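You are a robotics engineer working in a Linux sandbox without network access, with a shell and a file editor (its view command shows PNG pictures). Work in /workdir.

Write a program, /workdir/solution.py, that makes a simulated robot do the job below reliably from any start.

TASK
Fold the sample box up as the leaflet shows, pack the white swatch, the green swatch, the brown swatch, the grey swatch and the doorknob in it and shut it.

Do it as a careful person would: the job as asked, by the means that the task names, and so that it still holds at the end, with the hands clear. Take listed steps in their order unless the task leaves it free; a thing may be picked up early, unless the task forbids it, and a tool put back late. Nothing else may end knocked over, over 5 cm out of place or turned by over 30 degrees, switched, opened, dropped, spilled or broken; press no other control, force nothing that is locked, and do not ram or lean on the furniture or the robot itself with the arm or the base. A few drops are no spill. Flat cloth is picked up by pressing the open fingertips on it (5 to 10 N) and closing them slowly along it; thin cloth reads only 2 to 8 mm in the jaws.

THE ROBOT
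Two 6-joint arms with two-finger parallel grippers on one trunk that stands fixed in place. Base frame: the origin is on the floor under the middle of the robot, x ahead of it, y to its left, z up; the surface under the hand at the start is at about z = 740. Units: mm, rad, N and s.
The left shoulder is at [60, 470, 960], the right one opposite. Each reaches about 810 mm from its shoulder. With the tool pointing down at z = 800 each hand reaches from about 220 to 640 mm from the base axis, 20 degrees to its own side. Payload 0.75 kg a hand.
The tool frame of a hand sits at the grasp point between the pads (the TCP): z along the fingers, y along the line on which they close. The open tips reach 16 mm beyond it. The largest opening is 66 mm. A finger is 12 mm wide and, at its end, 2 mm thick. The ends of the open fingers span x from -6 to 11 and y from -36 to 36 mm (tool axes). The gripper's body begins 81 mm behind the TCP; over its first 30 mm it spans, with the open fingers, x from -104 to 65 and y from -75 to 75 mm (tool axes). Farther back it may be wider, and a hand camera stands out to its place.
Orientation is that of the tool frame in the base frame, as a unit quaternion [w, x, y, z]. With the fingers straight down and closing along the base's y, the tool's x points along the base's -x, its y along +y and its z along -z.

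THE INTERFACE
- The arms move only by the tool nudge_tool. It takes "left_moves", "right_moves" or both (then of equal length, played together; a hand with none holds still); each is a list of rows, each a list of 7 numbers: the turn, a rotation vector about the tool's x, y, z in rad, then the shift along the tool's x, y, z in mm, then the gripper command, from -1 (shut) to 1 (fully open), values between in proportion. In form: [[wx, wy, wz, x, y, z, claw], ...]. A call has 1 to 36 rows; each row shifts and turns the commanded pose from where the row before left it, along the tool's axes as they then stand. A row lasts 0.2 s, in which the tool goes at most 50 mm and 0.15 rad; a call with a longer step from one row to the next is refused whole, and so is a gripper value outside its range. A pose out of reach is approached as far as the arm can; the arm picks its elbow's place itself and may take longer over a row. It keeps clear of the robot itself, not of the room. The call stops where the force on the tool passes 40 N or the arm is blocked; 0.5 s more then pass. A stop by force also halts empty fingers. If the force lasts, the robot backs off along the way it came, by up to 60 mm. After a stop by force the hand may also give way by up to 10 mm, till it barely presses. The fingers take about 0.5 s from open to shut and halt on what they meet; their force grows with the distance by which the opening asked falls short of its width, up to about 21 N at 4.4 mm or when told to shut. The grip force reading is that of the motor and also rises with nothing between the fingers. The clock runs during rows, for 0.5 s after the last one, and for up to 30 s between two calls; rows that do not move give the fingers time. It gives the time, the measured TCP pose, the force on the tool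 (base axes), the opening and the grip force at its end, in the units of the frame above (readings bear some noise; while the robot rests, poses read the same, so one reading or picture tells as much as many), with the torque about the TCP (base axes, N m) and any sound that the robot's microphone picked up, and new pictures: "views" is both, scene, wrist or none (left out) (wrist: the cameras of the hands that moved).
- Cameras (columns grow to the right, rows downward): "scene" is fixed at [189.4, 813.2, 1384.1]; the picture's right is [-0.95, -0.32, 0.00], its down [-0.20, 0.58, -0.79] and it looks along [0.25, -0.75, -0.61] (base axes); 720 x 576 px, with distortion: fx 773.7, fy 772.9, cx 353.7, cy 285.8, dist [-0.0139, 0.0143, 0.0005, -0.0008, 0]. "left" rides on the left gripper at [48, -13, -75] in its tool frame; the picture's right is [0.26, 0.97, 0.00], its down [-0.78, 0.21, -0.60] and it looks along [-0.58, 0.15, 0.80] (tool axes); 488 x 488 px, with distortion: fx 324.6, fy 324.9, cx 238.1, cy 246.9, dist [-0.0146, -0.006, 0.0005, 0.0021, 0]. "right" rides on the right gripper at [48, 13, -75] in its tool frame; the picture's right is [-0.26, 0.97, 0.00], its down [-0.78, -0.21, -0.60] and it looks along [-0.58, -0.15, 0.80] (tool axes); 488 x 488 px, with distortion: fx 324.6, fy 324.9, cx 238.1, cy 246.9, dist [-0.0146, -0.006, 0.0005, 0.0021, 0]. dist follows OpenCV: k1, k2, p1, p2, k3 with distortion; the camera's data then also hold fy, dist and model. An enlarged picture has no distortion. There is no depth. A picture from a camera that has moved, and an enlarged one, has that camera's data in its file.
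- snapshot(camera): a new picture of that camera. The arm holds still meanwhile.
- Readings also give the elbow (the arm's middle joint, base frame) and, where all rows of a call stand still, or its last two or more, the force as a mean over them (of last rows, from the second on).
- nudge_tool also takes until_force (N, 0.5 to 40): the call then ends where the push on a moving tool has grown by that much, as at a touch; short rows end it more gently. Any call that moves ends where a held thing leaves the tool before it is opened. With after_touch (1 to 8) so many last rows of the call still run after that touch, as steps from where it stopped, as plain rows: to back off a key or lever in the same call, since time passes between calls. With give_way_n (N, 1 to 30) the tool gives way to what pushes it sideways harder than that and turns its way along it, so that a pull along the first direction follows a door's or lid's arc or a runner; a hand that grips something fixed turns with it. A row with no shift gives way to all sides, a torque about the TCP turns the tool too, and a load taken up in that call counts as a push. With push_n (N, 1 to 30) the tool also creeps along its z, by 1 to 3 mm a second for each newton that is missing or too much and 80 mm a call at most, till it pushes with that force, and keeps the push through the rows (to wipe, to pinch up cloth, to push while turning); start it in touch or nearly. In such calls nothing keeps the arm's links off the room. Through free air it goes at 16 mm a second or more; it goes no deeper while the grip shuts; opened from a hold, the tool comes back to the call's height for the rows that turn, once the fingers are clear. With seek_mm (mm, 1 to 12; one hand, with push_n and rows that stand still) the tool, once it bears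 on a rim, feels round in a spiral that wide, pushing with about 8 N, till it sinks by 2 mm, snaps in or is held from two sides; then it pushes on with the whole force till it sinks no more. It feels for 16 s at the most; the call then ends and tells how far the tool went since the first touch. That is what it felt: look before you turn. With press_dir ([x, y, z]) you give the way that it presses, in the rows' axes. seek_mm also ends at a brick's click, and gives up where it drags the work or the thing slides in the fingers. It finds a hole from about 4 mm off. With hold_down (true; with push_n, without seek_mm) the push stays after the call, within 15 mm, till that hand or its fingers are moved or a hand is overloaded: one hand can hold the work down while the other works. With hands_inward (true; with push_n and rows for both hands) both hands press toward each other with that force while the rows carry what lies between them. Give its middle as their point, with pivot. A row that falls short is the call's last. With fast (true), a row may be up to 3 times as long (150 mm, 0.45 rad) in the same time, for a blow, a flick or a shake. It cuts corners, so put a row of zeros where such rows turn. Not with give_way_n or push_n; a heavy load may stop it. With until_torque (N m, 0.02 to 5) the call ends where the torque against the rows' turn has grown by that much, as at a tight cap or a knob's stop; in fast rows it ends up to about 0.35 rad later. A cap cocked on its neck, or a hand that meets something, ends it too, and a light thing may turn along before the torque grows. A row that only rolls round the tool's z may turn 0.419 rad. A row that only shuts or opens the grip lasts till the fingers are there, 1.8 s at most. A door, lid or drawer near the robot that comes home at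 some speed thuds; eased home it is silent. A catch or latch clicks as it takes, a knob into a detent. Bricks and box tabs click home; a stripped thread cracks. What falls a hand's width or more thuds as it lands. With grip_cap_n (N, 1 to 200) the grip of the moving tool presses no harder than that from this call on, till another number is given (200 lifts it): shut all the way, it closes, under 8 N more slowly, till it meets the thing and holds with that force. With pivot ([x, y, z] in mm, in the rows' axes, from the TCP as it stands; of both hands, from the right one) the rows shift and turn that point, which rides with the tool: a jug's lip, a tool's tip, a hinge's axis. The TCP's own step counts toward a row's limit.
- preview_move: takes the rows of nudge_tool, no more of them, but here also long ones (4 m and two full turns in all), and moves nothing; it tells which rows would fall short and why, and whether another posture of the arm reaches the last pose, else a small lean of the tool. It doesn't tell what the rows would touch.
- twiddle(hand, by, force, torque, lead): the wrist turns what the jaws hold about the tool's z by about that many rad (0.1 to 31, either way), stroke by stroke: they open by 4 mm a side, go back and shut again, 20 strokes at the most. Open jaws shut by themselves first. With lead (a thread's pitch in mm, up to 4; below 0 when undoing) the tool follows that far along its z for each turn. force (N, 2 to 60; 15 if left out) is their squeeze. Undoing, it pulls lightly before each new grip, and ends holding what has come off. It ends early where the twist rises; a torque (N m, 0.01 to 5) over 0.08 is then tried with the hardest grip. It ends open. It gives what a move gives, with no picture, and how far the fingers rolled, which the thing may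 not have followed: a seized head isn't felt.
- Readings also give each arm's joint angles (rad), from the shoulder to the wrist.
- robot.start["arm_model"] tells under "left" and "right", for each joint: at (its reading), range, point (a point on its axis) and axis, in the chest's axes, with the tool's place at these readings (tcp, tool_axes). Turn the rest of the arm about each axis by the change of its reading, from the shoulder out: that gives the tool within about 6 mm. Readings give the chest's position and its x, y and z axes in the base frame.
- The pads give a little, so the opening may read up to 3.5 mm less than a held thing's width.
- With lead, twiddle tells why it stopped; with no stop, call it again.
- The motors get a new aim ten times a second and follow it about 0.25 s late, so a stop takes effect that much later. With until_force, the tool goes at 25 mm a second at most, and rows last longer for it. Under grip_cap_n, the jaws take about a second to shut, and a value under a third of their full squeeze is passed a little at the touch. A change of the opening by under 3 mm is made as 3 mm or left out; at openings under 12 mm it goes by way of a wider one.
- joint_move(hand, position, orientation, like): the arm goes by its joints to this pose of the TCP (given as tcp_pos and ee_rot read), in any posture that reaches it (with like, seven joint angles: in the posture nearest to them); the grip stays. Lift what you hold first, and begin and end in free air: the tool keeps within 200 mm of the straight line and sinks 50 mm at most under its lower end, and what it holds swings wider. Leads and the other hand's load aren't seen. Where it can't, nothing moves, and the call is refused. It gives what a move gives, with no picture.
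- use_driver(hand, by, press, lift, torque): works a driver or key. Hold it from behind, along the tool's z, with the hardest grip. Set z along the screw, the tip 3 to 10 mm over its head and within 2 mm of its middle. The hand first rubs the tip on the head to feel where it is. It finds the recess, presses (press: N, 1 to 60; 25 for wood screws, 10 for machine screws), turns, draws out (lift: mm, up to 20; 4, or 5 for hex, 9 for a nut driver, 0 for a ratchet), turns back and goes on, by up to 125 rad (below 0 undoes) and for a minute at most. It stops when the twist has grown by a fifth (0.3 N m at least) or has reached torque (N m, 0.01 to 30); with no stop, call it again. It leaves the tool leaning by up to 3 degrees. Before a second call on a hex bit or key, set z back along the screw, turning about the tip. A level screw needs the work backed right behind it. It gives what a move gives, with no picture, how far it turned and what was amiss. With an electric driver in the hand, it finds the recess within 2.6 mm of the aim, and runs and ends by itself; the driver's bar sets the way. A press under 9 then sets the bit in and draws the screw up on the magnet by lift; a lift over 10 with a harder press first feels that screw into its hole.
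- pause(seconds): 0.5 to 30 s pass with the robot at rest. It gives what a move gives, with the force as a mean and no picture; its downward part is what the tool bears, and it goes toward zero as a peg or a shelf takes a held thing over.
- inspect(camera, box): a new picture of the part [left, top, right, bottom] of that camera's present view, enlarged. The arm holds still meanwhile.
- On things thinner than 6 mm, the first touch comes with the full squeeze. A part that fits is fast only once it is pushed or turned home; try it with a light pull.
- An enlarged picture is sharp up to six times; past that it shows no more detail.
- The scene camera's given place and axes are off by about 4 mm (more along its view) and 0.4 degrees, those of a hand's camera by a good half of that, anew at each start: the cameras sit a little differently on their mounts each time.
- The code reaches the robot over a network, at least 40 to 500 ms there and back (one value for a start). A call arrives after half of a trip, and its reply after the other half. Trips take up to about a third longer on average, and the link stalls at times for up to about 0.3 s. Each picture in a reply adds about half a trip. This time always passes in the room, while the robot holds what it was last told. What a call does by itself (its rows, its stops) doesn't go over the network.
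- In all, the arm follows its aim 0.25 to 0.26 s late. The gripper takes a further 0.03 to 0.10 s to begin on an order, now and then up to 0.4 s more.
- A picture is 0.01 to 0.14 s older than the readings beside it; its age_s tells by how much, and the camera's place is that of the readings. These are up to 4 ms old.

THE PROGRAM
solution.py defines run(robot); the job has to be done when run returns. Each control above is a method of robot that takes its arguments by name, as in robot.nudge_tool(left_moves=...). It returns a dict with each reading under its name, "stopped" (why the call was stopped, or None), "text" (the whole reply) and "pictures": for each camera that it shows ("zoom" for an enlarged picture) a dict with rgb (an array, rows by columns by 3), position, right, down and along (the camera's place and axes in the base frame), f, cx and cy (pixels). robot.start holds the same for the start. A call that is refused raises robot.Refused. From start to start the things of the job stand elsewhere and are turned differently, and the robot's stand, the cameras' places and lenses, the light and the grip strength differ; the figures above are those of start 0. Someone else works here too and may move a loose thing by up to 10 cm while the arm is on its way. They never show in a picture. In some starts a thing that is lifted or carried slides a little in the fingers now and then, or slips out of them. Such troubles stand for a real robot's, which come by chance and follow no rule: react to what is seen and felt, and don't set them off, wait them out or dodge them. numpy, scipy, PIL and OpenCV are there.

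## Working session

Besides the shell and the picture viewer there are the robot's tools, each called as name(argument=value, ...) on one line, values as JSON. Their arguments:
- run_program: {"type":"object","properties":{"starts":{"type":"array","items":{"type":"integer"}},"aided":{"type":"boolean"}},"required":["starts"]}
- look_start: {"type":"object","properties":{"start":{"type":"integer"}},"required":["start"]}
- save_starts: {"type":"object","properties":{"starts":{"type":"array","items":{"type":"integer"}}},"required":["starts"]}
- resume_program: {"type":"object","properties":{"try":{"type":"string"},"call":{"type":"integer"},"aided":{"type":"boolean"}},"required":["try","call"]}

Start 0 reads:
clock: 0.0
left_tcp_pos: [317.4, 156.3, 1019.8]
left_ee_rot: [-0.005, 0.002, 1.0, 0.008]
left_ft_force: [-0.7, -0.1, 0.2]
left_moment: [-0.02, -0.06, 0.02]
left_width: 66.0
left_finger_force: 0.1
left_joint angles: [0.885, 0.175, 0.0, 1.482, 0.0, 1.504, 0.881]
left_elbow: [129.9, 383.9, 1245.0]
right_tcp_pos: [338.2, -99.0, 1015.4]
right_ee_rot: [-0.007, -0.002, 1.0, -0.01]
right_ft_force: [-0.3, 0.5, -0.1]
right_moment: [0.02, -0.04, 0.03]
right_width: 66.0
right_finger_force: 0.0
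right_joint angles: [0.927, 0.387, 0.0, 1.185, 0.0, 1.593, 0.922]
right_elbow: [161.2, -334.9, 1215.0]
chest position: [0.0, -0.1, 960.0]
chest axes: [[1.0, 0.0, 0.0], [0.0, 1.0, 0.0], [0.0, 0.0, 1.0]]
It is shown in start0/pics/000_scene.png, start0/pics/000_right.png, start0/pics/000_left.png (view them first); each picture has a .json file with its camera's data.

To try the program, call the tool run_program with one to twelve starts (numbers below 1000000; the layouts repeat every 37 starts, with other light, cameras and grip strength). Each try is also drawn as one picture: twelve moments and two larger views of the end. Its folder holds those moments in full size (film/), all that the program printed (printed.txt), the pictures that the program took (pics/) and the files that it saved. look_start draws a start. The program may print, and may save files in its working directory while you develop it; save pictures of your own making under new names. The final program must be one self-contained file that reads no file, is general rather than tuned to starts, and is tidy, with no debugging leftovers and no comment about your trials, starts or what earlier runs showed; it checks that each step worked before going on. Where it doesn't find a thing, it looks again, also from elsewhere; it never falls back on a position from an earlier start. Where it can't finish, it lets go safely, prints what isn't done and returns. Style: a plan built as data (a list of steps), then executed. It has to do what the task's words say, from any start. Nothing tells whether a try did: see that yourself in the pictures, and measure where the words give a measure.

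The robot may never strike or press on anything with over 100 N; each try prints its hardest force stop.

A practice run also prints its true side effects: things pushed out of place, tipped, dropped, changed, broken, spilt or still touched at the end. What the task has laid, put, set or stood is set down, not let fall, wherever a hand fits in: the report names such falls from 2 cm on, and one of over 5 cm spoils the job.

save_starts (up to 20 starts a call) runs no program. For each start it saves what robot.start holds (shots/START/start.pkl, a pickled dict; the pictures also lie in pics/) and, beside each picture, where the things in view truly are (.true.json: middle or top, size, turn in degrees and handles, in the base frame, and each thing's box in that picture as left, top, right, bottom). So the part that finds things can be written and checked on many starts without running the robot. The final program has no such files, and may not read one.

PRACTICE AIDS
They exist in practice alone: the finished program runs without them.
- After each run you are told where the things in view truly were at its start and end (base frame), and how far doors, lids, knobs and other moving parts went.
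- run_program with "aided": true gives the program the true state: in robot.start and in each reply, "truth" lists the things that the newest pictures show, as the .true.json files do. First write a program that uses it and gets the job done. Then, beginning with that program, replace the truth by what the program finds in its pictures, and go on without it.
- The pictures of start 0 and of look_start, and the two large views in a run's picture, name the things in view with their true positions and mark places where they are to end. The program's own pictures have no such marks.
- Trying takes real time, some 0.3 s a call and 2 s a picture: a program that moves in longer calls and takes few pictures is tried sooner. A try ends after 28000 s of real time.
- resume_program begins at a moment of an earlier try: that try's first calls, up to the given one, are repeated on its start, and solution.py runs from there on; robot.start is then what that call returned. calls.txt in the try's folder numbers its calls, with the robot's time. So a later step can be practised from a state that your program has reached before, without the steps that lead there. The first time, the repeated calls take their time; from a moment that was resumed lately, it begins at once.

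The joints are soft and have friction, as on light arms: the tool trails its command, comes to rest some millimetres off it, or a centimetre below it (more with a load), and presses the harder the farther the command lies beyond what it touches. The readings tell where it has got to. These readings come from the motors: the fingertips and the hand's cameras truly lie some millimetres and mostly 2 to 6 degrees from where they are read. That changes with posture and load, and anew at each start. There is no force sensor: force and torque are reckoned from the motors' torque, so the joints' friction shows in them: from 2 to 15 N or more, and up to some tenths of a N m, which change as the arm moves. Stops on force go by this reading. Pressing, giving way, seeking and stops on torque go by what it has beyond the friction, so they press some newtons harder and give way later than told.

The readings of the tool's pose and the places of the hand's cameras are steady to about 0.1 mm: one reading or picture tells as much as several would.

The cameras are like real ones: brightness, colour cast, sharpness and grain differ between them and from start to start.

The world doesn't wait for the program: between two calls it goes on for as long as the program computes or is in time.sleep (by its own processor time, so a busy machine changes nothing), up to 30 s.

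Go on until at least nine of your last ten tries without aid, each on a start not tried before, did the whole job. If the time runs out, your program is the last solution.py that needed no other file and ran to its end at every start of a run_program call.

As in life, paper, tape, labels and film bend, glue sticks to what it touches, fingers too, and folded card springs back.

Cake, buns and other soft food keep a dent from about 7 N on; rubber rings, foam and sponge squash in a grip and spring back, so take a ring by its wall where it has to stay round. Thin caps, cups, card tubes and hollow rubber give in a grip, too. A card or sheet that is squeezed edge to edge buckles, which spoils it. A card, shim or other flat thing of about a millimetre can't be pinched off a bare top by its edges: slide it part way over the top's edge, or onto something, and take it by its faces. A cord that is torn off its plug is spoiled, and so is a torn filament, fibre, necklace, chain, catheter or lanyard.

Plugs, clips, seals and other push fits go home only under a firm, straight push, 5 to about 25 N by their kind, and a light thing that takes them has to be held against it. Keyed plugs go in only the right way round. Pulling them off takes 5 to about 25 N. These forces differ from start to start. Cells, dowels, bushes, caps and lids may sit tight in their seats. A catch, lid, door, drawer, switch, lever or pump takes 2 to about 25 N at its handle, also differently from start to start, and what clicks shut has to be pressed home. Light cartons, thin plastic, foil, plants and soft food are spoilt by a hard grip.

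```bash
cd /workdir; ls -laR . | head -50; for f in start0/pics/*.json; do echo $f; cat $f; echo; done; nproc; free -g; python3 --version; pip list 2>/dev/null | head -80
```

```text
.:
total 16
drwxr-xr-x  4 agent agent 4096 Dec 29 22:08 .
drwxr-xr-x 22 root  root  4096 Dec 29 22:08 ..
drwxr-xr-x  2 agent agent 4096 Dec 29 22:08 pics
drwxr-xr-x  3 agent agent 4096 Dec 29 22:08 start0

./pics:
total 8
drwxr-xr-x 2 agent agent 4096 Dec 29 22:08 .
drwxr-xr-x 4 agent agent 4096 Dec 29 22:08 ..

./start0:
total 12
drwxr-xr-x 3 agent agent 4096 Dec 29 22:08 .
drwxr-xr-x 4 agent agent 4096 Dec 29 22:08 ..
drwxr-xr-x 2 agent agent 4096 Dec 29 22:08 pics

./start0/pics:
total 1176
drwxr-xr-x 2 agent agent   4096 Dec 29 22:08 .
drwxr-xr-x 3 agent agent   4096 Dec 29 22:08 ..
-rw-r--r-- 1 agent agent    271 Jan  1  1970 000_left.json
-rw-r--r-- 1 agent agent 276081 Jan  1  1970 000_left.png
-rw-r--r-- 1 agent agent    276 Jan  1  1970 000_right.json
-rw-r--r-- 1 agent agent 274087 Jan  1  1970 000_right.png
-rw-r--r-- 1 agent agent    276 Jan  1  1970 000_scene.json
-rw-r--r-- 1 agent agent 630613 Jan  1  1970 000_scene.png
start0/pics/000_left.json
{"position": [270.2, 141.6, 1094.9], "right": [-0.2525, 0.9674, 0.0181], "down": [0.7833, 0.1935, 0.5908], "along": [0.568, 0.1634, -0.8066], "f": 324.6, "cx": 238.1, "cy": 246.9, "fy": 324.9, "dist": [-0.0146, -0.006, 0.0005, 0.0021, 0], "model": "radial", "age_s": 0.1}
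start0/pics/000_right.json
{"position": [290.8, -84.7, 1089.7], "right": [0.2518, 0.9675, -0.0214], "down": [0.7848, -0.1913, 0.5895], "along": [0.5663, -0.1652, -0.8075], "f": 324.6, "cx": 238.1, "cy": 246.9, "fy": 324.9, "dist": [-0.0146, -0.006, 0.0005, 0.0021, 0], "model": "radial", "age_s": 0.077}
start0/pics/000_scene.json
{"position": [189.4, 813.2, 1384.1], "right": [-0.9476, -0.3195, 0.0], "down": [-0.1953, 0.5793, -0.7914], "along": [0.2528, -0.7499, -0.6113], "f": 773.7, "cx": 353.7, "cy": 285.8, "fy": 772.9, "dist": [-0.0139, 0.0143, 0.0005, -0.0008, 0], "model": "radial", "age_s": 0.088}
2
               total        used        free      shared  buff/cache   available
Mem:               3           0           3           0           0           3
Swap:              0           0           0
Python 3.13.15
```

View /workdir/start0/pics/000_scene.png

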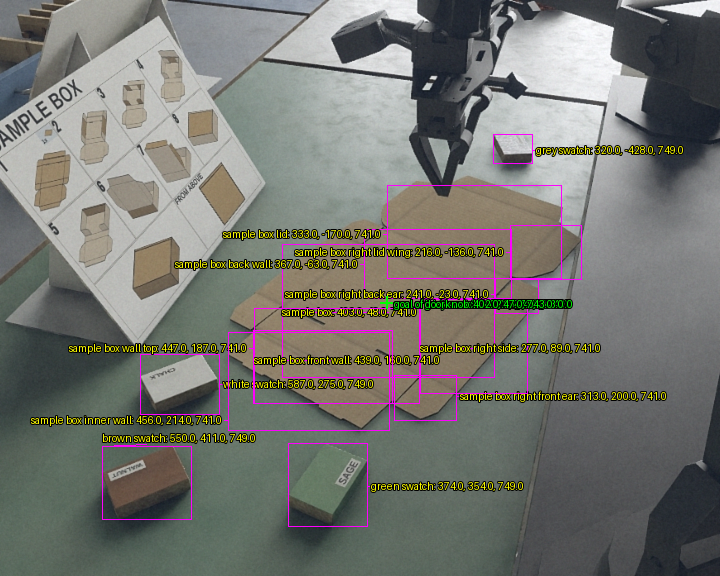

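View /workdir/start0/pics/000_left.png

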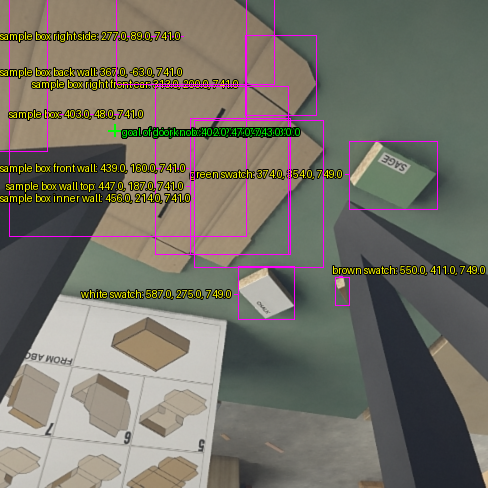

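View /workdir/start0/pics/000_right.png

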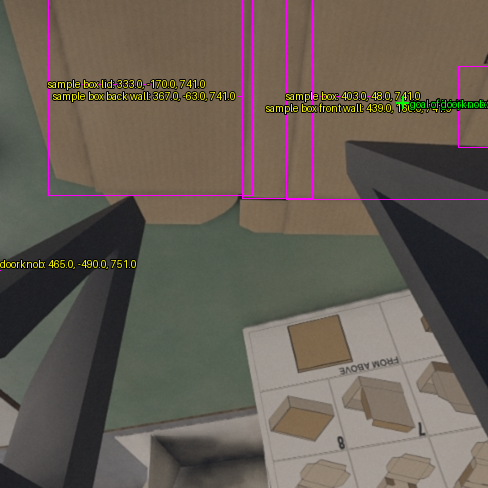

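save_starts(starts=[0,1,2,3,4,5,6,7,8,9,10,11,12,13,14,15,16,17,18,19])

```text
shots/0: start.pkl, pics/000_scene.true.json, pics/000_right.true.json, pics/000_left.true.json
shots/1: start.pkl, pics/000_scene.true.json, pics/000_right.true.json, pics/000_left.true.json
shots/2: start.pkl, pics/000_scene.true.json, pics/000_right.true.json, pics/000_left.true.json
shots/3: start.pkl, pics/000_scene.true.json, pics/000_right.true.json, pics/000_left.true.json
shots/4: start.pkl, pics/000_scene.true.json, pics/000_right.true.json, pics/000_left.true.json
shots/5: start.pkl, pics/000_scene.true.json, pics/000_right.true.json, pics/000_left.true.json
shots/6: start.pkl, pics/000_scene.true.json, pics/000_right.true.json, pics/000_left.true.json
shots/7: start.pkl, pics/000_scene.true.json, pics/000_right.true.json, pics/000_left.true.json
shots/8: start.pkl, pics/000_scene.true.json, pics/000_right.true.json, pics/000_left.true.json
shots/9: start.pkl, pics/000_scene.true.json, pics/000_right.true.json, pics/000_left.true.json
shots/10: start.pkl, pics/000_scene.true.json, pics/000_right.true.json, pics/000_left.true.json
shots/11: start.pkl, pics/000_scene.true.json, pics/000_right.true.json, pics/000_left.true.json
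shots/12: start.pkl, pics/000_scene.true.json, pics/000_right.true.json, pics/000_left.true.json
shots/13: start.pkl, pics/000_scene.true.json, pics/000_right.true.json, pics/000_left.true.json
shots/14: start.pkl, pics/000_scene.true.json, pics/000_right.true.json, pics/000_left.true.json
shots/15: start.pkl, pics/000_scene.true.json, pics/000_right.true.json, pics/000_left.true.json
shots/16: start.pkl, pics/000_scene.true.json, pics/000_right.true.json, pics/000_left.true.json
shots/17: start.pkl, pics/000_scene.true.json, pics/000_right.true.json, pics/000_left.true.json
shots/18: start.pkl, pics/000_scene.true.json, pics/000_right.true.json, pics/000_left.true.json
shots/19: start.pkl, pics/000_scene.true.json, pics/000_right.true.json, pics/000_left.true.json
```

```bash
cd /workdir; ls -R shots | head -40; python3 -c "
import numpy, scipy, cv2, PIL; print(numpy.__version__, scipy.__version__, cv2.__version__, PIL.__version__)"; python3 -c "import matplotlib; print(matplotlib.__version__)"; python3 -c "import mujoco"; which gcc g++ cc
```

```text
shots:
0
1
10
11
12
13
14
15
16
17
18
19
2
3
4
5
6
7
8
9

shots/0:
pics
start.pkl

shots/0/pics:
000_left.json
000_left.png
000_left.true.json
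000_right.json
000_right.png
000_right.true.json
000_scene.json
000_scene.png
000_scene.true.json

shots/1:
pics
start.pkl
2.3.5 1.16.1 4.12.0 12.3.0Traceback (most recent call last):
  File "<string>", line 1, in <module>
    import matplotlib; print(matplotlib.__version__)
    ^^^^^^^^^^^^^^^^^
ModuleNotFoundError: No module named 'matplotlib'
which: no gcc in (/usr/local/sbin:/usr/local/bin:/usr/sbin:/usr/bin:/sbin:/bin)
which: no g++ in (/usr/local/sbin:/usr/local/bin:/usr/sbin:/usr/bin:/sbin:/bin)
which: no cc in (/usr/local/sbin:/usr/local/bin:/usr/sbin:/usr/bin:/sbin:/bin)
```

save_starts(starts=[20,21,22,23,24,25,26,27,28,29,30,31,32,33,34,35,36,37,38,39])

```text
shots/20: start.pkl, pics/000_scene.true.json, pics/000_right.true.json, pics/000_left.true.json
shots/21: start.pkl, pics/000_scene.true.json, pics/000_right.true.json, pics/000_left.true.json
shots/22: start.pkl, pics/000_scene.true.json, pics/000_right.true.json, pics/000_left.true.json
shots/23: start.pkl, pics/000_scene.true.json, pics/000_right.true.json, pics/000_left.true.json
shots/24: start.pkl, pics/000_scene.true.json, pics/000_right.true.json, pics/000_left.true.json
shots/25: start.pkl, pics/000_scene.true.json, pics/000_right.true.json, pics/000_left.true.json
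shots/26: start.pkl, pics/000_scene.true.json, pics/000_right.true.json, pics/000_left.true.json
shots/27: start.pkl, pics/000_scene.true.json, pics/000_right.true.json, pics/000_left.true.json
shots/28: start.pkl, pics/000_scene.true.json, pics/000_right.true.json, pics/000_left.true.json
shots/29: start.pkl, pics/000_scene.true.json, pics/000_right.true.json, pics/000_left.true.json
shots/30: start.pkl, pics/000_scene.true.json, pics/000_right.true.json, pics/000_left.true.json
shots/31: start.pkl, pics/000_scene.true.json, pics/000_right.true.json, pics/000_left.true.json
shots/32: start.pkl, pics/000_scene.true.json, pics/000_right.true.json, pics/000_left.true.json
shots/33: start.pkl, pics/000_scene.true.json, pics/000_right.true.json, pics/000_left.true.json
shots/34: start.pkl, pics/000_scene.true.json, pics/000_right.true.json, pics/000_left.true.json
shots/35: start.pkl, pics/000_scene.true.json, pics/000_right.true.json, pics/000_left.true.json
shots/36: start.pkl, pics/000_scene.true.json, pics/000_right.true.json, pics/000_left.true.json
shots/37: start.pkl, pics/000_scene.true.json, pics/000_right.true.json, pics/000_left.true.json
shots/38: start.pkl, pics/000_scene.true.json, pics/000_right.true.json, pics/000_left.true.json
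shots/39: start.pkl, pics/000_scene.true.json, pics/000_right.true.json, pics/000_left.true.json
```

```bash
cd /workdir; cat > lay.py <<'E'
import json,glob
for s in range(40):
    T={}
    for c in ['scene','left','right']:
        for t in json.load(open(f'shots/{s}/pics/000_{c}.true.json'))['things']:
            T.setdefault(t['name'],t)
    b=T['sample box']
    print(s,b['centre'],b['size'],b['yaw'],T['sample box inside']['size'], [(n.split()[0],t['centre'][:2],t['yaw']) for n,t in T.items() if not n.startswith('sample')])
E
python3 lay.py
```

```text
0 [403.0, 48.0, 741.0] [213.0, 183.0, 3.0] 162.0 [186.0, 146.0] [('white', [587.0, 275.0], 50.0), ('green', [374.0, 354.0], -99.0), ('brown', [550.0, 411.0], 48.0), ('grey', [320.0, -428.0], -66.0), ('doorknob', [465.0, -490.0], -36.0)]
1 [373.0, 27.0, 741.0] [213.0, 183.0, 3.0] -171.0 [186.0, 146.0] [('white', [303.0, 282.0], 144.0), ('green', [437.0, 416.0], -50.0), ('brown', [547.0, 311.0], 49.0), ('grey', [302.0, -406.0], 27.0), ('doorknob', [594.0, -301.0], -175.0)]
2 [413.0, 85.0, 741.0] [213.0, 183.0, 3.0] -173.0 [186.0, 146.0] [('white', [330.0, 341.0], -82.0), ('green', [427.0, 389.0], -132.0), ('brown', [647.0, 309.0], 96.0), ('grey', [330.0, -444.0], -169.0), ('doorknob', [355.0, -336.0], -91.0)]
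3 [416.0, -13.0, 741.0] [213.0, 183.0, 3.0] 173.0 [186.0, 146.0] [('white', [418.0, 396.0], -16.0), ('green', [283.0, 302.0], 141.0), ('brown', [622.0, 206.0], 146.0), ('grey', [475.0, -541.0], 113.0), ('doorknob', [312.0, -413.0], 59.0)]
4 [484.0, 71.0, 741.0] [213.0, 183.0, 3.0] 157.0 [186.0, 146.0] [('white', [312.0, 304.0], -2.0), ('green', [417.0, 392.0], -6.0), ('brown', [536.0, 405.0], -44.0), ('grey', [391.0, -368.0], 113.0), ('doorknob', [586.0, -402.0], -33.0)]
5 [357.0, 118.0, 741.0] [213.0, 183.0, 3.0] -178.0 [186.0, 146.0] [('white', [325.0, 518.0], 135.0), ('green', [339.0, 406.0], -78.0), ('brown', [530.0, 363.0], -118.0), ('grey', [374.0, -381.0], 57.0), ('doorknob', [305.0, -473.0], -180.0)]
6 [460.0, 70.0, 741.0] [213.0, 183.0, 3.0] 175.0 [186.0, 146.0] [('white', [372.0, 385.0], 47.0), ('green', [583.0, 357.0], 118.0), ('brown', [616.0, 460.0], 178.0), ('grey', [594.0, -334.0], 175.0), ('doorknob', [712.0, -268.0], 0.0)]
7 [375.0, 135.0, 741.0] [213.0, 183.0, 3.0] 178.0 [186.0, 146.0] [('white', [315.0, 421.0], 129.0), ('green', [500.0, 414.0], -176.0), ('brown', [602.0, 372.0], -60.0), ('grey', [359.0, -320.0], 139.0), ('doorknob', [386.0, -410.0], -94.0)]
8 [357.0, 136.0, 741.0] [213.0, 183.0, 3.0] 176.0 [186.0, 146.0] [('white', [247.0, 486.0], -103.0), ('green', [412.0, 421.0], -150.0), ('brown', [593.0, 480.0], 63.0), ('grey', [526.0, -340.0], 113.0), ('doorknob', [285.0, -276.0], -86.0)]
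9 [418.0, 69.0, 741.0] [213.0, 183.0, 3.0] -178.0 [186.0, 146.0] [('white', [328.0, 387.0], 37.0), ('green', [433.0, 349.0], 82.0), ('brown', [596.0, 301.0], -135.0), ('grey', [558.0, -346.0], -106.0), ('doorknob', [336.0, -402.0], 68.0)]
10 [416.0, 82.0, 741.0] [213.0, 183.0, 3.0] 152.0 [186.0, 146.0] [('white', [298.0, 438.0], 47.0), ('green', [250.0, 271.0], 71.0), ('brown', [483.0, 398.0], -129.0), ('grey', [582.0, -405.0], -110.0), ('doorknob', [272.0, -370.0], -65.0)]
11 [347.0, 74.0, 741.0] [213.0, 183.0, 3.0] -157.0 [186.0, 146.0] [('white', [297.0, 373.0], 42.0), ('green', [485.0, 502.0], -179.0), ('brown', [479.0, 406.0], -169.0), ('grey', [357.0, -329.0], -137.0), ('doorknob', [248.0, -372.0], -160.0)]
12 [489.0, 51.0, 741.0] [213.0, 183.0, 3.0] 161.0 [186.0, 146.0] [('white', [454.0, 350.0], -45.0), ('green', [363.0, 464.0], -105.0), ('brown', [560.0, 413.0], 32.0), ('grey', [668.0, -374.0], 164.0), ('doorknob', [405.0, -400.0], -79.0)]
13 [411.0, 78.0, 741.0] [213.0, 183.0, 3.0] 174.0 [186.0, 146.0] [('white', [613.0, 299.0], -159.0), ('green', [434.0, 439.0], 64.0), ('brown', [697.0, 458.0], 86.0), ('grey', [537.0, -316.0], 67.0)]
14 [403.0, 16.0, 741.0] [213.0, 183.0, 3.0] 163.0 [186.0, 146.0] [('white', [396.0, 282.0], 152.0), ('green', [334.0, 420.0], -68.0), ('brown', [582.0, 312.0], -23.0), ('grey', [678.0, -449.0], -2.0), ('doorknob', [516.0, -387.0], -126.0)]
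15 [388.0, 27.0, 741.0] [213.0, 183.0, 3.0] -151.0 [186.0, 146.0] [('white', [551.0, 411.0], 169.0), ('green', [509.0, 305.0], 60.0), ('brown', [404.0, 490.0], -108.0), ('grey', [334.0, -377.0], -45.0), ('doorknob', [505.0, -394.0], 142.0)]
16 [425.0, -66.0, 741.0] [213.0, 183.0, 3.0] 171.0 [186.0, 146.0] [('white', [402.0, 326.0], 107.0), ('green', [539.0, 330.0], 141.0), ('brown', [491.0, 231.0], -160.0), ('grey', [347.0, -542.0], -1.0), ('doorknob', [459.0, -584.0], -50.0)]
17 [458.0, -19.0, 741.0] [213.0, 183.0, 3.0] -179.0 [186.0, 146.0] [('white', [418.0, 391.0], 132.0), ('green', [637.0, 257.0], 26.0), ('brown', [619.0, 448.0], 170.0), ('grey', [321.0, -448.0], 26.0), ('doorknob', [287.0, -359.0], -81.0)]
18 [405.0, 181.0, 741.0] [213.0, 183.0, 3.0] -176.0 [186.0, 146.0] [('white', [286.0, 532.0], 45.0), ('green', [470.0, 532.0], -21.0), ('brown', [335.0, 440.0], 11.0), ('grey', [298.0, -364.0], -107.0), ('doorknob', [387.0, -272.0], 79.0)]
19 [392.0, 41.0, 741.0] [213.0, 183.0, 3.0] -178.0 [186.0, 146.0] [('white', [297.0, 423.0], -152.0), ('green', [504.0, 297.0], 6.0), ('brown', [409.0, 383.0], -108.0), ('grey', [584.0, -351.0], -122.0), ('doorknob', [443.0, -378.0], 36.0)]
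20 [467.0, 37.0, 741.0] [213.0, 183.0, 3.0] 157.0 [186.0, 146.0] [('white', [357.0, 305.0], -123.0), ('green', [666.0, 257.0], -138.0), ('brown', [555.0, 410.0], -24.0), ('grey', [568.0, -425.0], 90.0), ('doorknob', [408.0, -363.0], -82.0)]
21 [441.0, 108.0, 741.0] [213.0, 183.0, 3.0] 158.0 [186.0, 146.0] [('white', [278.0, 393.0], -15.0), ('green', [415.0, 393.0], 16.0), ('brown', [524.0, 395.0], 146.0), ('grey', [449.0, -431.0], -126.0), ('doorknob', [328.0, -353.0], 51.0)]
22 [458.0, 121.0, 741.0] [213.0, 183.0, 3.0] -179.0 [186.0, 146.0] [('white', [330.0, 514.0], 175.0), ('green', [429.0, 378.0], -99.0), ('brown', [516.0, 551.0], 108.0), ('grey', [675.0, -279.0], -179.0), ('doorknob', [343.0, -290.0], 160.0)]
23 [464.0, 55.0, 741.0] [213.0, 183.0, 3.0] 172.0 [186.0, 146.0] [('white', [315.0, 298.0], -7.0), ('green', [364.0, 424.0], 81.0), ('brown', [477.0, 389.0], -43.0), ('grey', [468.0, -378.0], -24.0), ('doorknob', [497.0, -492.0], -99.0)]
24 [409.0, 106.0, 741.0] [213.0, 183.0, 3.0] 180.0 [186.0, 146.0] [('white', [360.0, 367.0], -92.0), ('green', [557.0, 500.0], 159.0), ('brown', [570.0, 386.0], 141.0), ('grey', [471.0, -330.0], 153.0), ('doorknob', [279.0, -311.0], 40.0)]
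25 [428.0, 89.0, 741.0] [213.0, 183.0, 3.0] 177.0 [186.0, 146.0] [('white', [320.0, 386.0], 50.0), ('green', [492.0, 448.0], 68.0), ('brown', [629.0, 398.0], -28.0), ('grey', [310.0, -431.0], -141.0), ('doorknob', [393.0, -329.0], -7.0)]
26 [470.0, 2.0, 741.0] [213.0, 183.0, 3.0] 177.0 [186.0, 146.0] [('white', [401.0, 412.0], 4.0), ('green', [537.0, 314.0], 179.0), ('brown', [669.0, 314.0], -28.0), ('grey', [565.0, -524.0], 175.0), ('doorknob', [631.0, -397.0], 133.0)]
27 [382.0, 25.0, 741.0] [213.0, 183.0, 3.0] 143.0 [186.0, 146.0] [('white', [284.0, 307.0], 26.0), ('green', [305.0, 424.0], 96.0), ('brown', [516.0, 312.0], 167.0), ('grey', [359.0, -369.0], 167.0), ('doorknob', [324.0, -442.0], 27.0)]
28 [411.0, 44.0, 741.0] [213.0, 183.0, 3.0] 169.0 [186.0, 146.0] [('white', [437.0, 360.0], -92.0), ('green', [652.0, 267.0], -168.0), ('brown', [291.0, 433.0], 131.0), ('grey', [454.0, -484.0], 45.0), ('doorknob', [420.0, -374.0], -57.0)]
29 [411.0, 111.0, 742.0] [213.0, 183.0, 3.0] -166.0 [186.0, 146.0] [('white', [497.0, 421.0], -105.0), ('green', [329.0, 390.0], 69.0), ('brown', [656.0, 357.0], 49.0), ('grey', [562.0, -332.0], 155.0), ('doorknob', [399.0, -375.0], 89.0)]
30 [448.0, -37.0, 741.0] [213.0, 183.0, 3.0] -160.0 [186.0, 146.0] [('white', [361.0, 353.0], 9.0), ('green', [527.0, 242.0], -61.0), ('brown', [646.0, 315.0], 52.0), ('grey', [436.0, -438.0], 150.0), ('doorknob', [338.0, -450.0], -80.0), ('plinth', [571.0, 884.0], -96.0)]
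31 [395.0, 64.0, 741.0] [213.0, 183.0, 3.0] -177.0 [186.0, 146.0] [('white', [476.0, 490.0], 22.0), ('green', [428.0, 370.0], 55.0), ('brown', [636.0, 372.0], -41.0), ('grey', [668.0, -317.0], 16.0), ('doorknob', [357.0, -382.0], 17.0)]
32 [395.0, 26.0, 741.0] [213.0, 183.0, 3.0] 163.0 [186.0, 146.0] [('white', [417.0, 339.0], -98.0), ('green', [586.0, 224.0], -74.0), ('brown', [659.0, 382.0], -87.0), ('grey', [376.0, -442.0], 142.0), ('doorknob', [559.0, -306.0], -173.0)]
33 [388.0, 37.0, 741.0] [213.0, 183.0, 3.0] -171.0 [186.0, 146.0] [('white', [672.0, 368.0], -178.0), ('green', [566.0, 364.0], 152.0), ('brown', [421.0, 309.0], -107.0), ('grey', [317.0, -422.0], -95.0), ('doorknob', [281.0, -298.0], 8.0)]
34 [457.0, 18.0, 741.0] [213.0, 183.0, 3.0] 177.0 [186.0, 146.0] [('white', [334.0, 261.0], -87.0), ('green', [496.0, 405.0], -99.0), ('brown', [658.0, 277.0], 65.0), ('grey', [611.0, -372.0], 151.0), ('doorknob', [365.0, -435.0], 76.0)]
35 [390.0, 63.0, 741.0] [213.0, 183.0, 3.0] -159.0 [186.0, 146.0] [('white', [381.0, 388.0], 134.0), ('green', [543.0, 454.0], -50.0), ('brown', [631.0, 229.0], -10.0), ('grey', [409.0, -404.0], 4.0), ('doorknob', [332.0, -356.0], -74.0)]
36 [423.0, -11.0, 741.0] [213.0, 183.0, 3.0] -179.0 [186.0, 146.0] [('white', [409.0, 431.0], 152.0), ('green', [584.0, 244.0], -168.0), ('brown', [571.0, 351.0], -80.0), ('grey', [350.0, -461.0], 91.0), ('doorknob', [489.0, -433.0], 86.0)]
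37 [403.0, 48.0, 741.0] [213.0, 183.0, 3.0] 162.0 [186.0, 146.0] [('white', [587.0, 275.0], 50.0), ('green', [374.0, 354.0], -99.0), ('brown', [550.0, 411.0], 48.0), ('grey', [320.0, -428.0], -66.0), ('doorknob', [465.0, -490.0], -36.0)]
38 [373.0, 27.0, 741.0] [213.0, 183.0, 3.0] -171.0 [186.0, 146.0] [('white', [303.0, 282.0], 144.0), ('green', [437.0, 416.0], -50.0), ('brown', [547.0, 311.0], 49.0), ('grey', [302.0, -406.0], 27.0), ('doorknob', [594.0, -301.0], -175.0)]
39 [413.0, 85.0, 741.0] [213.0, 183.0, 3.0] -173.0 [186.0, 146.0] [('white', [330.0, 341.0], -82.0), ('green', [427.0, 389.0], -132.0), ('brown', [647.0, 309.0], 96.0), ('grey', [330.0, -444.0], -169.0), ('doorknob', [355.0, -336.0], -91.0)]
```

```bash
cd /workdir; python3 -c "
import cv2,numpy as np
for k in range(4):
    ims=[cv2.resize(cv2.imread(f'shots/{s}/pics/000_scene.png'),(540,432),interpolation=cv2.INTER_AREA) for s in range(k*9,k*9+9)]
    cv2.imwrite(f'/tmp/m{k}.png',np.vstack([np.hstack(ims[i*3:i*3+3]) for i in range(3)]))
"
```

```text
(no output)
```

View /tmp/m0.png

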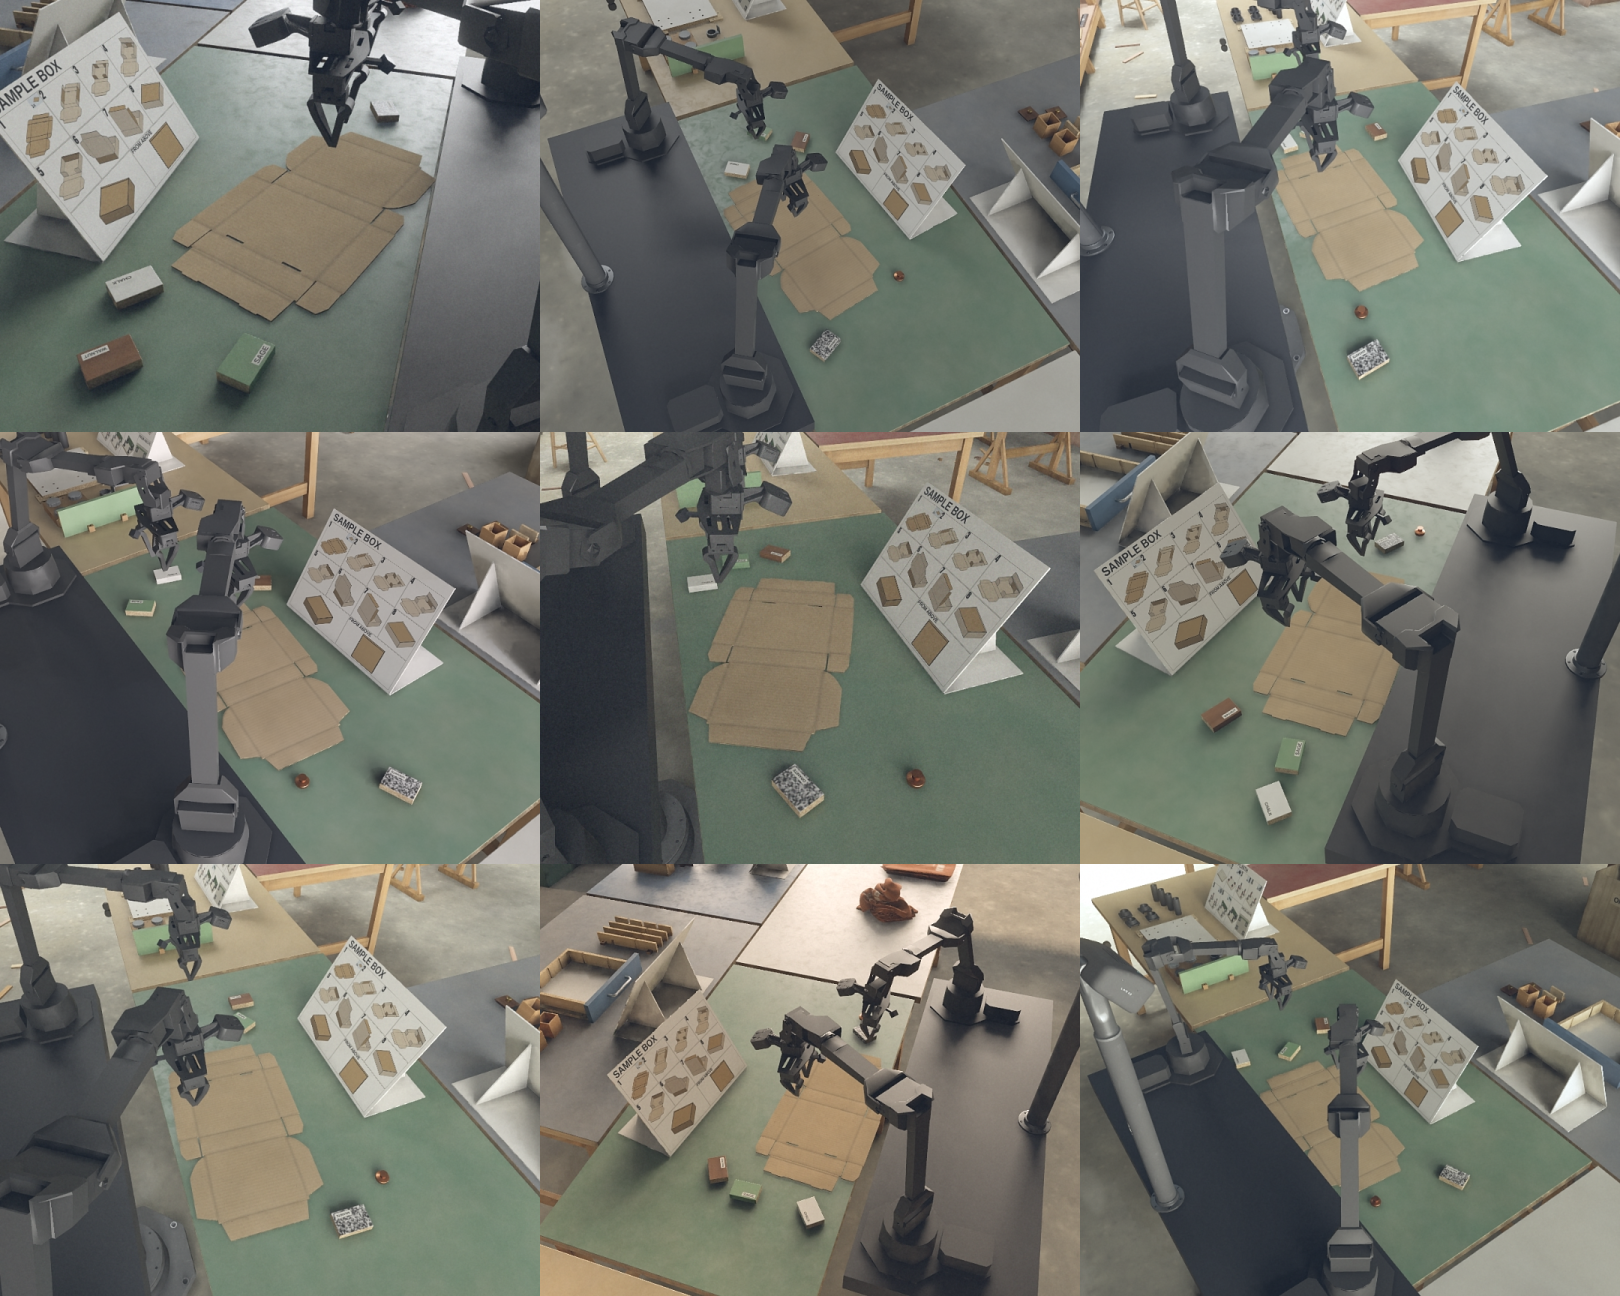

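```bash
cd /workdir; cat > solution.py <<'E'
import numpy as np, cv2
def run(robot):
    print([a for a in dir(robot) if not a.startswith('_')])
    for i,b in enumerate([[420,60,700,340],[480,90,590,200],[540,130,650,240],[430,150,540,260],[490,200,610,320],[200,180,430,430]]):
        r=robot.inspect(camera='scene',box=b)
        p=r['pictures']['zoom']
        print({k:(v if k!='rgb' else v.shape) for k,v in p.items()})
        print(r['text'])
    print(robot.start.get('truth'))
E
```

```text
(no output)
```

run_program(starts=[4], aided=true)

```text
start 4: the program ran to its end; ended at 2 s after 6 calls; force stops 0; side effects: none; picture: runs/003_start4/film.png
truly, at the start (base frame, mm): sample box middle [484.0, 71.0, 741.0], turned 157.0 degrees; white swatch middle [312.0, 304.0, 749.0], turned -2.0 degrees; sample box inside top [484.0, 70.0, 743.0], turned 157.0 degrees; green swatch middle [417.0, 392.0, 749.0], turned -6.0 degrees; brown swatch middle [536.0, 405.0, 749.0], turned -44.0 degrees; grey swatch middle [391.0, -368.0, 749.0], turned 113.0 degrees; doorknob middle [586.0, -402.0, 751.0], turned -33.0 degrees; sample box right front ear middle [410.0, 231.0, 741.0], turned to -0.0 degrees (shut 90.0, open 0.0); sample box right side middle [363.0, 124.0, 741.0], turned to 0.0 degrees (shut 90.0, open 0.0); sample box right lid wing middle [280.0, -94.0, 741.0], turned to 0.0 degrees (shut 90.0, open 0.0); sample box front wall middle [531.0, 179.0, 741.0], turned to -0.0 degrees (shut 90.0, open 0.0); sample box lid middle [393.0, -139.0, 741.0], turned to 0.0 degrees (shut 90.0, open 0.0); sample box wall top middle [542.0, 205.0, 741.0], turned to -0.0 degrees (shut 90.0, open 0.0); sample box right back ear middle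 [317.0, 16.0, 741.0], turned to 0.0 degrees (shut 90.0, open 0.0); sample box back wall middle [438.0, -37.0, 741.0], turned to -0.0 degrees (shut 90.0, open 0.0); sample box inner wall middle [554.0, 231.0, 741.0], turned to -0.0 degrees (shut 90.0, open 0.0)
truly, at the end (base frame, mm): sample box middle [484.0, 71.0, 741.0], turned 157.0 degrees; white swatch middle [312.0, 304.0, 749.0], turned -2.0 degrees; sample box inside top [484.0, 70.0, 743.0], turned 157.0 degrees; green swatch middle [417.0, 392.0, 749.0], turned -6.0 degrees; brown swatch middle [536.0, 405.0, 749.0], turned -44.0 degrees; grey swatch middle [391.0, -368.0, 749.0], turned 113.0 degrees; doorknob middle [586.0, -402.0, 751.0], turned -33.0 degrees; sample box right front ear middle [410.0, 231.0, 741.0], turned to -0.0 degrees (shut 90.0, open 0.0); sample box right side middle [363.0, 124.0, 741.0], turned to 0.0 degrees (shut 90.0, open 0.0); sample box right lid wing middle [280.0, -94.0, 741.0], turned to 0.0 degrees (shut 90.0, open 0.0); sample box front wall middle [531.0, 179.0, 741.0], turned to -0.0 degrees (shut 90.0, open 0.0); sample box lid middle [393.0, -139.0, 741.0], turned to 0.0 degrees (shut 90.0, open 0.0); sample box wall top middle [542.0, 205.0, 741.0], turned to -0.0 degrees (shut 90.0, open 0.0); sample box right back ear middle [317.0, 16.0, 741.0], turned to 0.0 degrees (shut 90.0, open 0.0); sample box back wall middle [438.0, -37.0, 741.0], turned to -0.0 degrees (shut 90.0, open 0.0); sample box inner wall middle [554.0, 231.0, 741.0], turned to -0.0 degrees (shut 90.0, open 0.0)
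truly, parts that move: sample box right front ear turns from 90 (shut) to 0 (open) degrees: -0 at the start, -0 to -0 on the way, -0 at the end; sample box right side turns from 90 (shut) to 0 (open) degrees: 0 at the start, 0 to 0 on the way, 0 at the end; sample box right lid wing turns from 90 (shut) to 0 (open) degrees: 0 at the start, 0 to 0 on the way, 0 at the end; sample box front wall turns from 90 (shut) to 0 (open) degrees: -0 at the start, -0 to -0 on the way, -0 at the end; sample box lid turns from 90 (shut) to 0 (open) degrees: 0 at the start, 0 to 0 on the way, 0 at the end; sample box wall top turns from 90 (shut) to 0 (open) degrees: -0 at the start, -0 to -0 on the way, -0 at the end; sample box right back ear turns from 90 (shut) to 0 (open) degrees: 0 at the start, 0 to 0 on the way, 0 at the end; sample box back wall turns from 90 (shut) to 0 (open) degrees: -0 at the start, -0 to -0 on the way, -0 at the end
 'tilt': 0, 'foot_top_z': [740.0, 758.0]}, {'name': 'sample box inside', 'top': [484.0, 70.0, 743.0], 'size': [186.0, 146.0], 'yaw': 157.0}, {'name': 'green swatch', 'centre': [417.0, 392.0, 749.0], 'size': [75.0, 50.0, 18.0], 'yaw': -6.0, 'tilt': 0, 'foot_top_z': [740.0, 758.0]}, {'name': 'brown swatch', 'centre': [536.0, 405.0, 749.0], 'size': [75.0, 50.0, 18.0], 'yaw': -44.0, 'tilt': 0, 'foot_top_z': [740.0, 758.0]}, {'name': 'grey swatch', 'centre': [391.0, -368.0, 749.0], 'size': [75.0, 50.0, 18.0], 'yaw': 113.0, 'tilt': 0, 'foot_top_z': [740.0, 758.0]}, {'name': 'doorknob', 'centre': [586.0, -402.0, 751.0], 'size': [32.0, 32.0, 22.0], 'yaw': -33.0, 'tilt': 0, 'foot_top_z': [740.0, 762.0]}, {'name': 'sample box right front ear', 'centre': [410.0, 231.0, 741.0], 'handles': [[423.0, 251.0, 741.0]], 'moves': 'turns', 'axis': [0.92, -0.4, 0.0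], 'pivot': [398.0, 205.0, 741.0], 'now': -0.0, 'shut_open': [90.0, 0.0]}, {'name': 'sample box right side', 'centre': [363.0, 124.0, 741.0], 'moves': 'turns', 'axis': [0.4, 0.92, 0.0], 'pivot': [387.0, 113.0, 741.0], 'now': 0.0, 'shut_open': [90.0, 0.0]}, {'name': 'sample box right lid wing', 'centre': [280.0, -94.0, 741.0], 'handles': [[262.0, -99.0, 741.0]], 'moves': 'turns', 'axis': [0.4, 0.92, 0.0], 'pivot': [300.0, -99.0, 741.0], 'now': 0.0, 'shut_open': [90.0, 0.0]}, {'name': 'sample box front wall', 'centre': [531.0, 179.0, 741.0], 'moves': 'turns', 'axis': [0.92, -0.4, 0.0], 'pivot': [521.0, 155.0, 741.0], 'now': -0.0, 'shut_open': [90.0, 0.0]}, {'name': 'sample box lid', 'centre': [393.0, -139.0, 741.0], 'moves': 'turns', 'axis': [-0.92, 0.4, 0.0], 'pivot': [428.0, -60.0, 741.0], 'now': 0.0, 'shut_open': [90.0, 0.0]}, {'name': 'sample box wall top', 'centre': [542.0, 205.0, 741.0], 'moves': 'turns', 'axis': [0.92, -0.4, 0.0], 'pivot': [541.0, 202.0, 741.0], 'now': -0.0, 'shut_open': [90.0, 0.0]}, {'name': 'sample box right back ear', 'centre': [317.0, 16.0, 741.0], 'handles': [[312.0, -5.0, 741.0]], 'moves': 'turns', 'axis': [-0.92, 0.4, 0.0], 'pivot': [327.0, 43.0, 741.0], 'now': 0.0, 'shut_open': [90.0, 0.0]}, {'name': 'sample box back wall', 'centre': [438.0, -37.0, 741.0], 'moves': 'turns', 'axis': [-0.92, 0.4, 0.0], 'pivot': [448.0, -13.0, 741.0], 'now': -0.0, 'shut_open': [90.0, 0.0]}, {'name': 'sample box inner wall', 'centre': [554.0, 231.0, 741.0], 'handles': [[560.0, 247.0, 741.0]], 'moves': 'turns', 'axis': [0.92, -0.4, 0.0], 'pivot': [544.0, 208.0, 741.0], 'now': -0.0, 'shut_open': [90.0, 0.0]}]
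```

```bash
cd /workdir; ls -R runs/003_start4; head -c 1500 runs/003_start4/printed.txt; cat runs/003_start4/calls.txt
```

```text
runs/003_start4:
calls.txt
film
film.png
pics
printed.txt
solution.py

runs/003_start4/film:
00_0s.png
01_0s.png
02_0s.png
03_0s.png
04_0s.png
05_0s.png
06_2s.png
07_2s.png
08_2s.png
09_2s.png
10_2s.png
11_2s.png

runs/003_start4/pics:
000_left.json
000_left.png
000_right.json
000_right.png
000_scene.json
000_scene.png
001_zoom.json
001_zoom.png
002_zoom.json
002_zoom.png
003_zoom.json
003_zoom.png
004_zoom.json
004_zoom.png
005_zoom.json
005_zoom.png
006_zoom.json
006_zoom.png
['Refused', 'start']
{'position': array([ 289. , -766.4, 1404.6]), 'right': array([ 0.9615, -0.275 ,  0.    ]), 'down': array([-0.1786, -0.6246, -0.7603]), 'along': array([ 0.209 ,  0.731 , -0.6496]), 'f': 1241.1, 'cx': -43.1, 'cy': 466.8, 'age_s': 0.09, 'rgb': (579, 720, 3)}
2.05 times; it has an f, cx and cy of its own
{'position': array([ 289. , -766.4, 1404.6]), 'right': array([ 0.9615, -0.275 ,  0.    ]), 'down': array([-0.1786, -0.6246, -0.7603]), 'along': array([ 0.209 ,  0.731 , -0.6496]), 'f': 3155.7, 'cx': -590.2, 'cy': 1027.6, 'age_s': 0.084, 'rgb': (579, 720, 3)}
5.22 times; it has an f, cx and cy of its own
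{'position': array([ 289. , -766.4, 1404.6]), 'right': array([ 0.9615, -0.275 ,  0.    ]), 'down': array([-0.1786, -0.6246, -0.7603]), 'along': array([ 0.209 ,  0.731 , -0.6496]), 'f': 3155.7, 'cx': -905.1, 'cy': 818.4, 'age_s': 0.089, 'rgb': (579, 720, 3)}
5.22 times; it has an f, cx and cy of its own
{'position': array([ 289. , -766.4, 1404.6]), 'right': array([ 0.9615, -0.275 ,  0.    ]), 'down': array([-0.1786, -0.6246, -0.7603]), 'along': array([ 0.209 ,  0.731 , -0.6496]), 'f': 3165.2, 'cx': -329.4, 'cy': 714.0, 'age_s': 0.073, 'rgb': (579, 720, 3)}
5.24 times; it has an f, cx and cy of its own
{'position': array([ 289. , -766.4, 1404.6]), 'right': array([ 0.9615, -0.275 ,  0.    ]), 'down': array([-0.1786, -0.6246, -0.7603]), 'along': array([ 0.209 ,  0.731 , -0.6496]), 'f': 2901.6, 'cx': -585.4, 'cy': 414.0, 'age_s': 0.068, 'rgb': (579, 720, 3)}
4.80 t1 0.1 s inspect
2 0.4 s inspect
3 0.7 s inspect
4 0.9 s inspect
5 1.2 s inspect
6 1.4 s inspect
```

```bash
cd /workdir; python3 -c "
import cv2,numpy as np
ims=[cv2.imread(f'runs/003_start4/pics/00{i}_zoom.png') for i in range(1,7)]
cv2.imwrite('/tmp/a.png',np.vstack([np.hstack(ims[1:3]),np.hstack(ims[3:5])]))
"
```

```text
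(no output)
```

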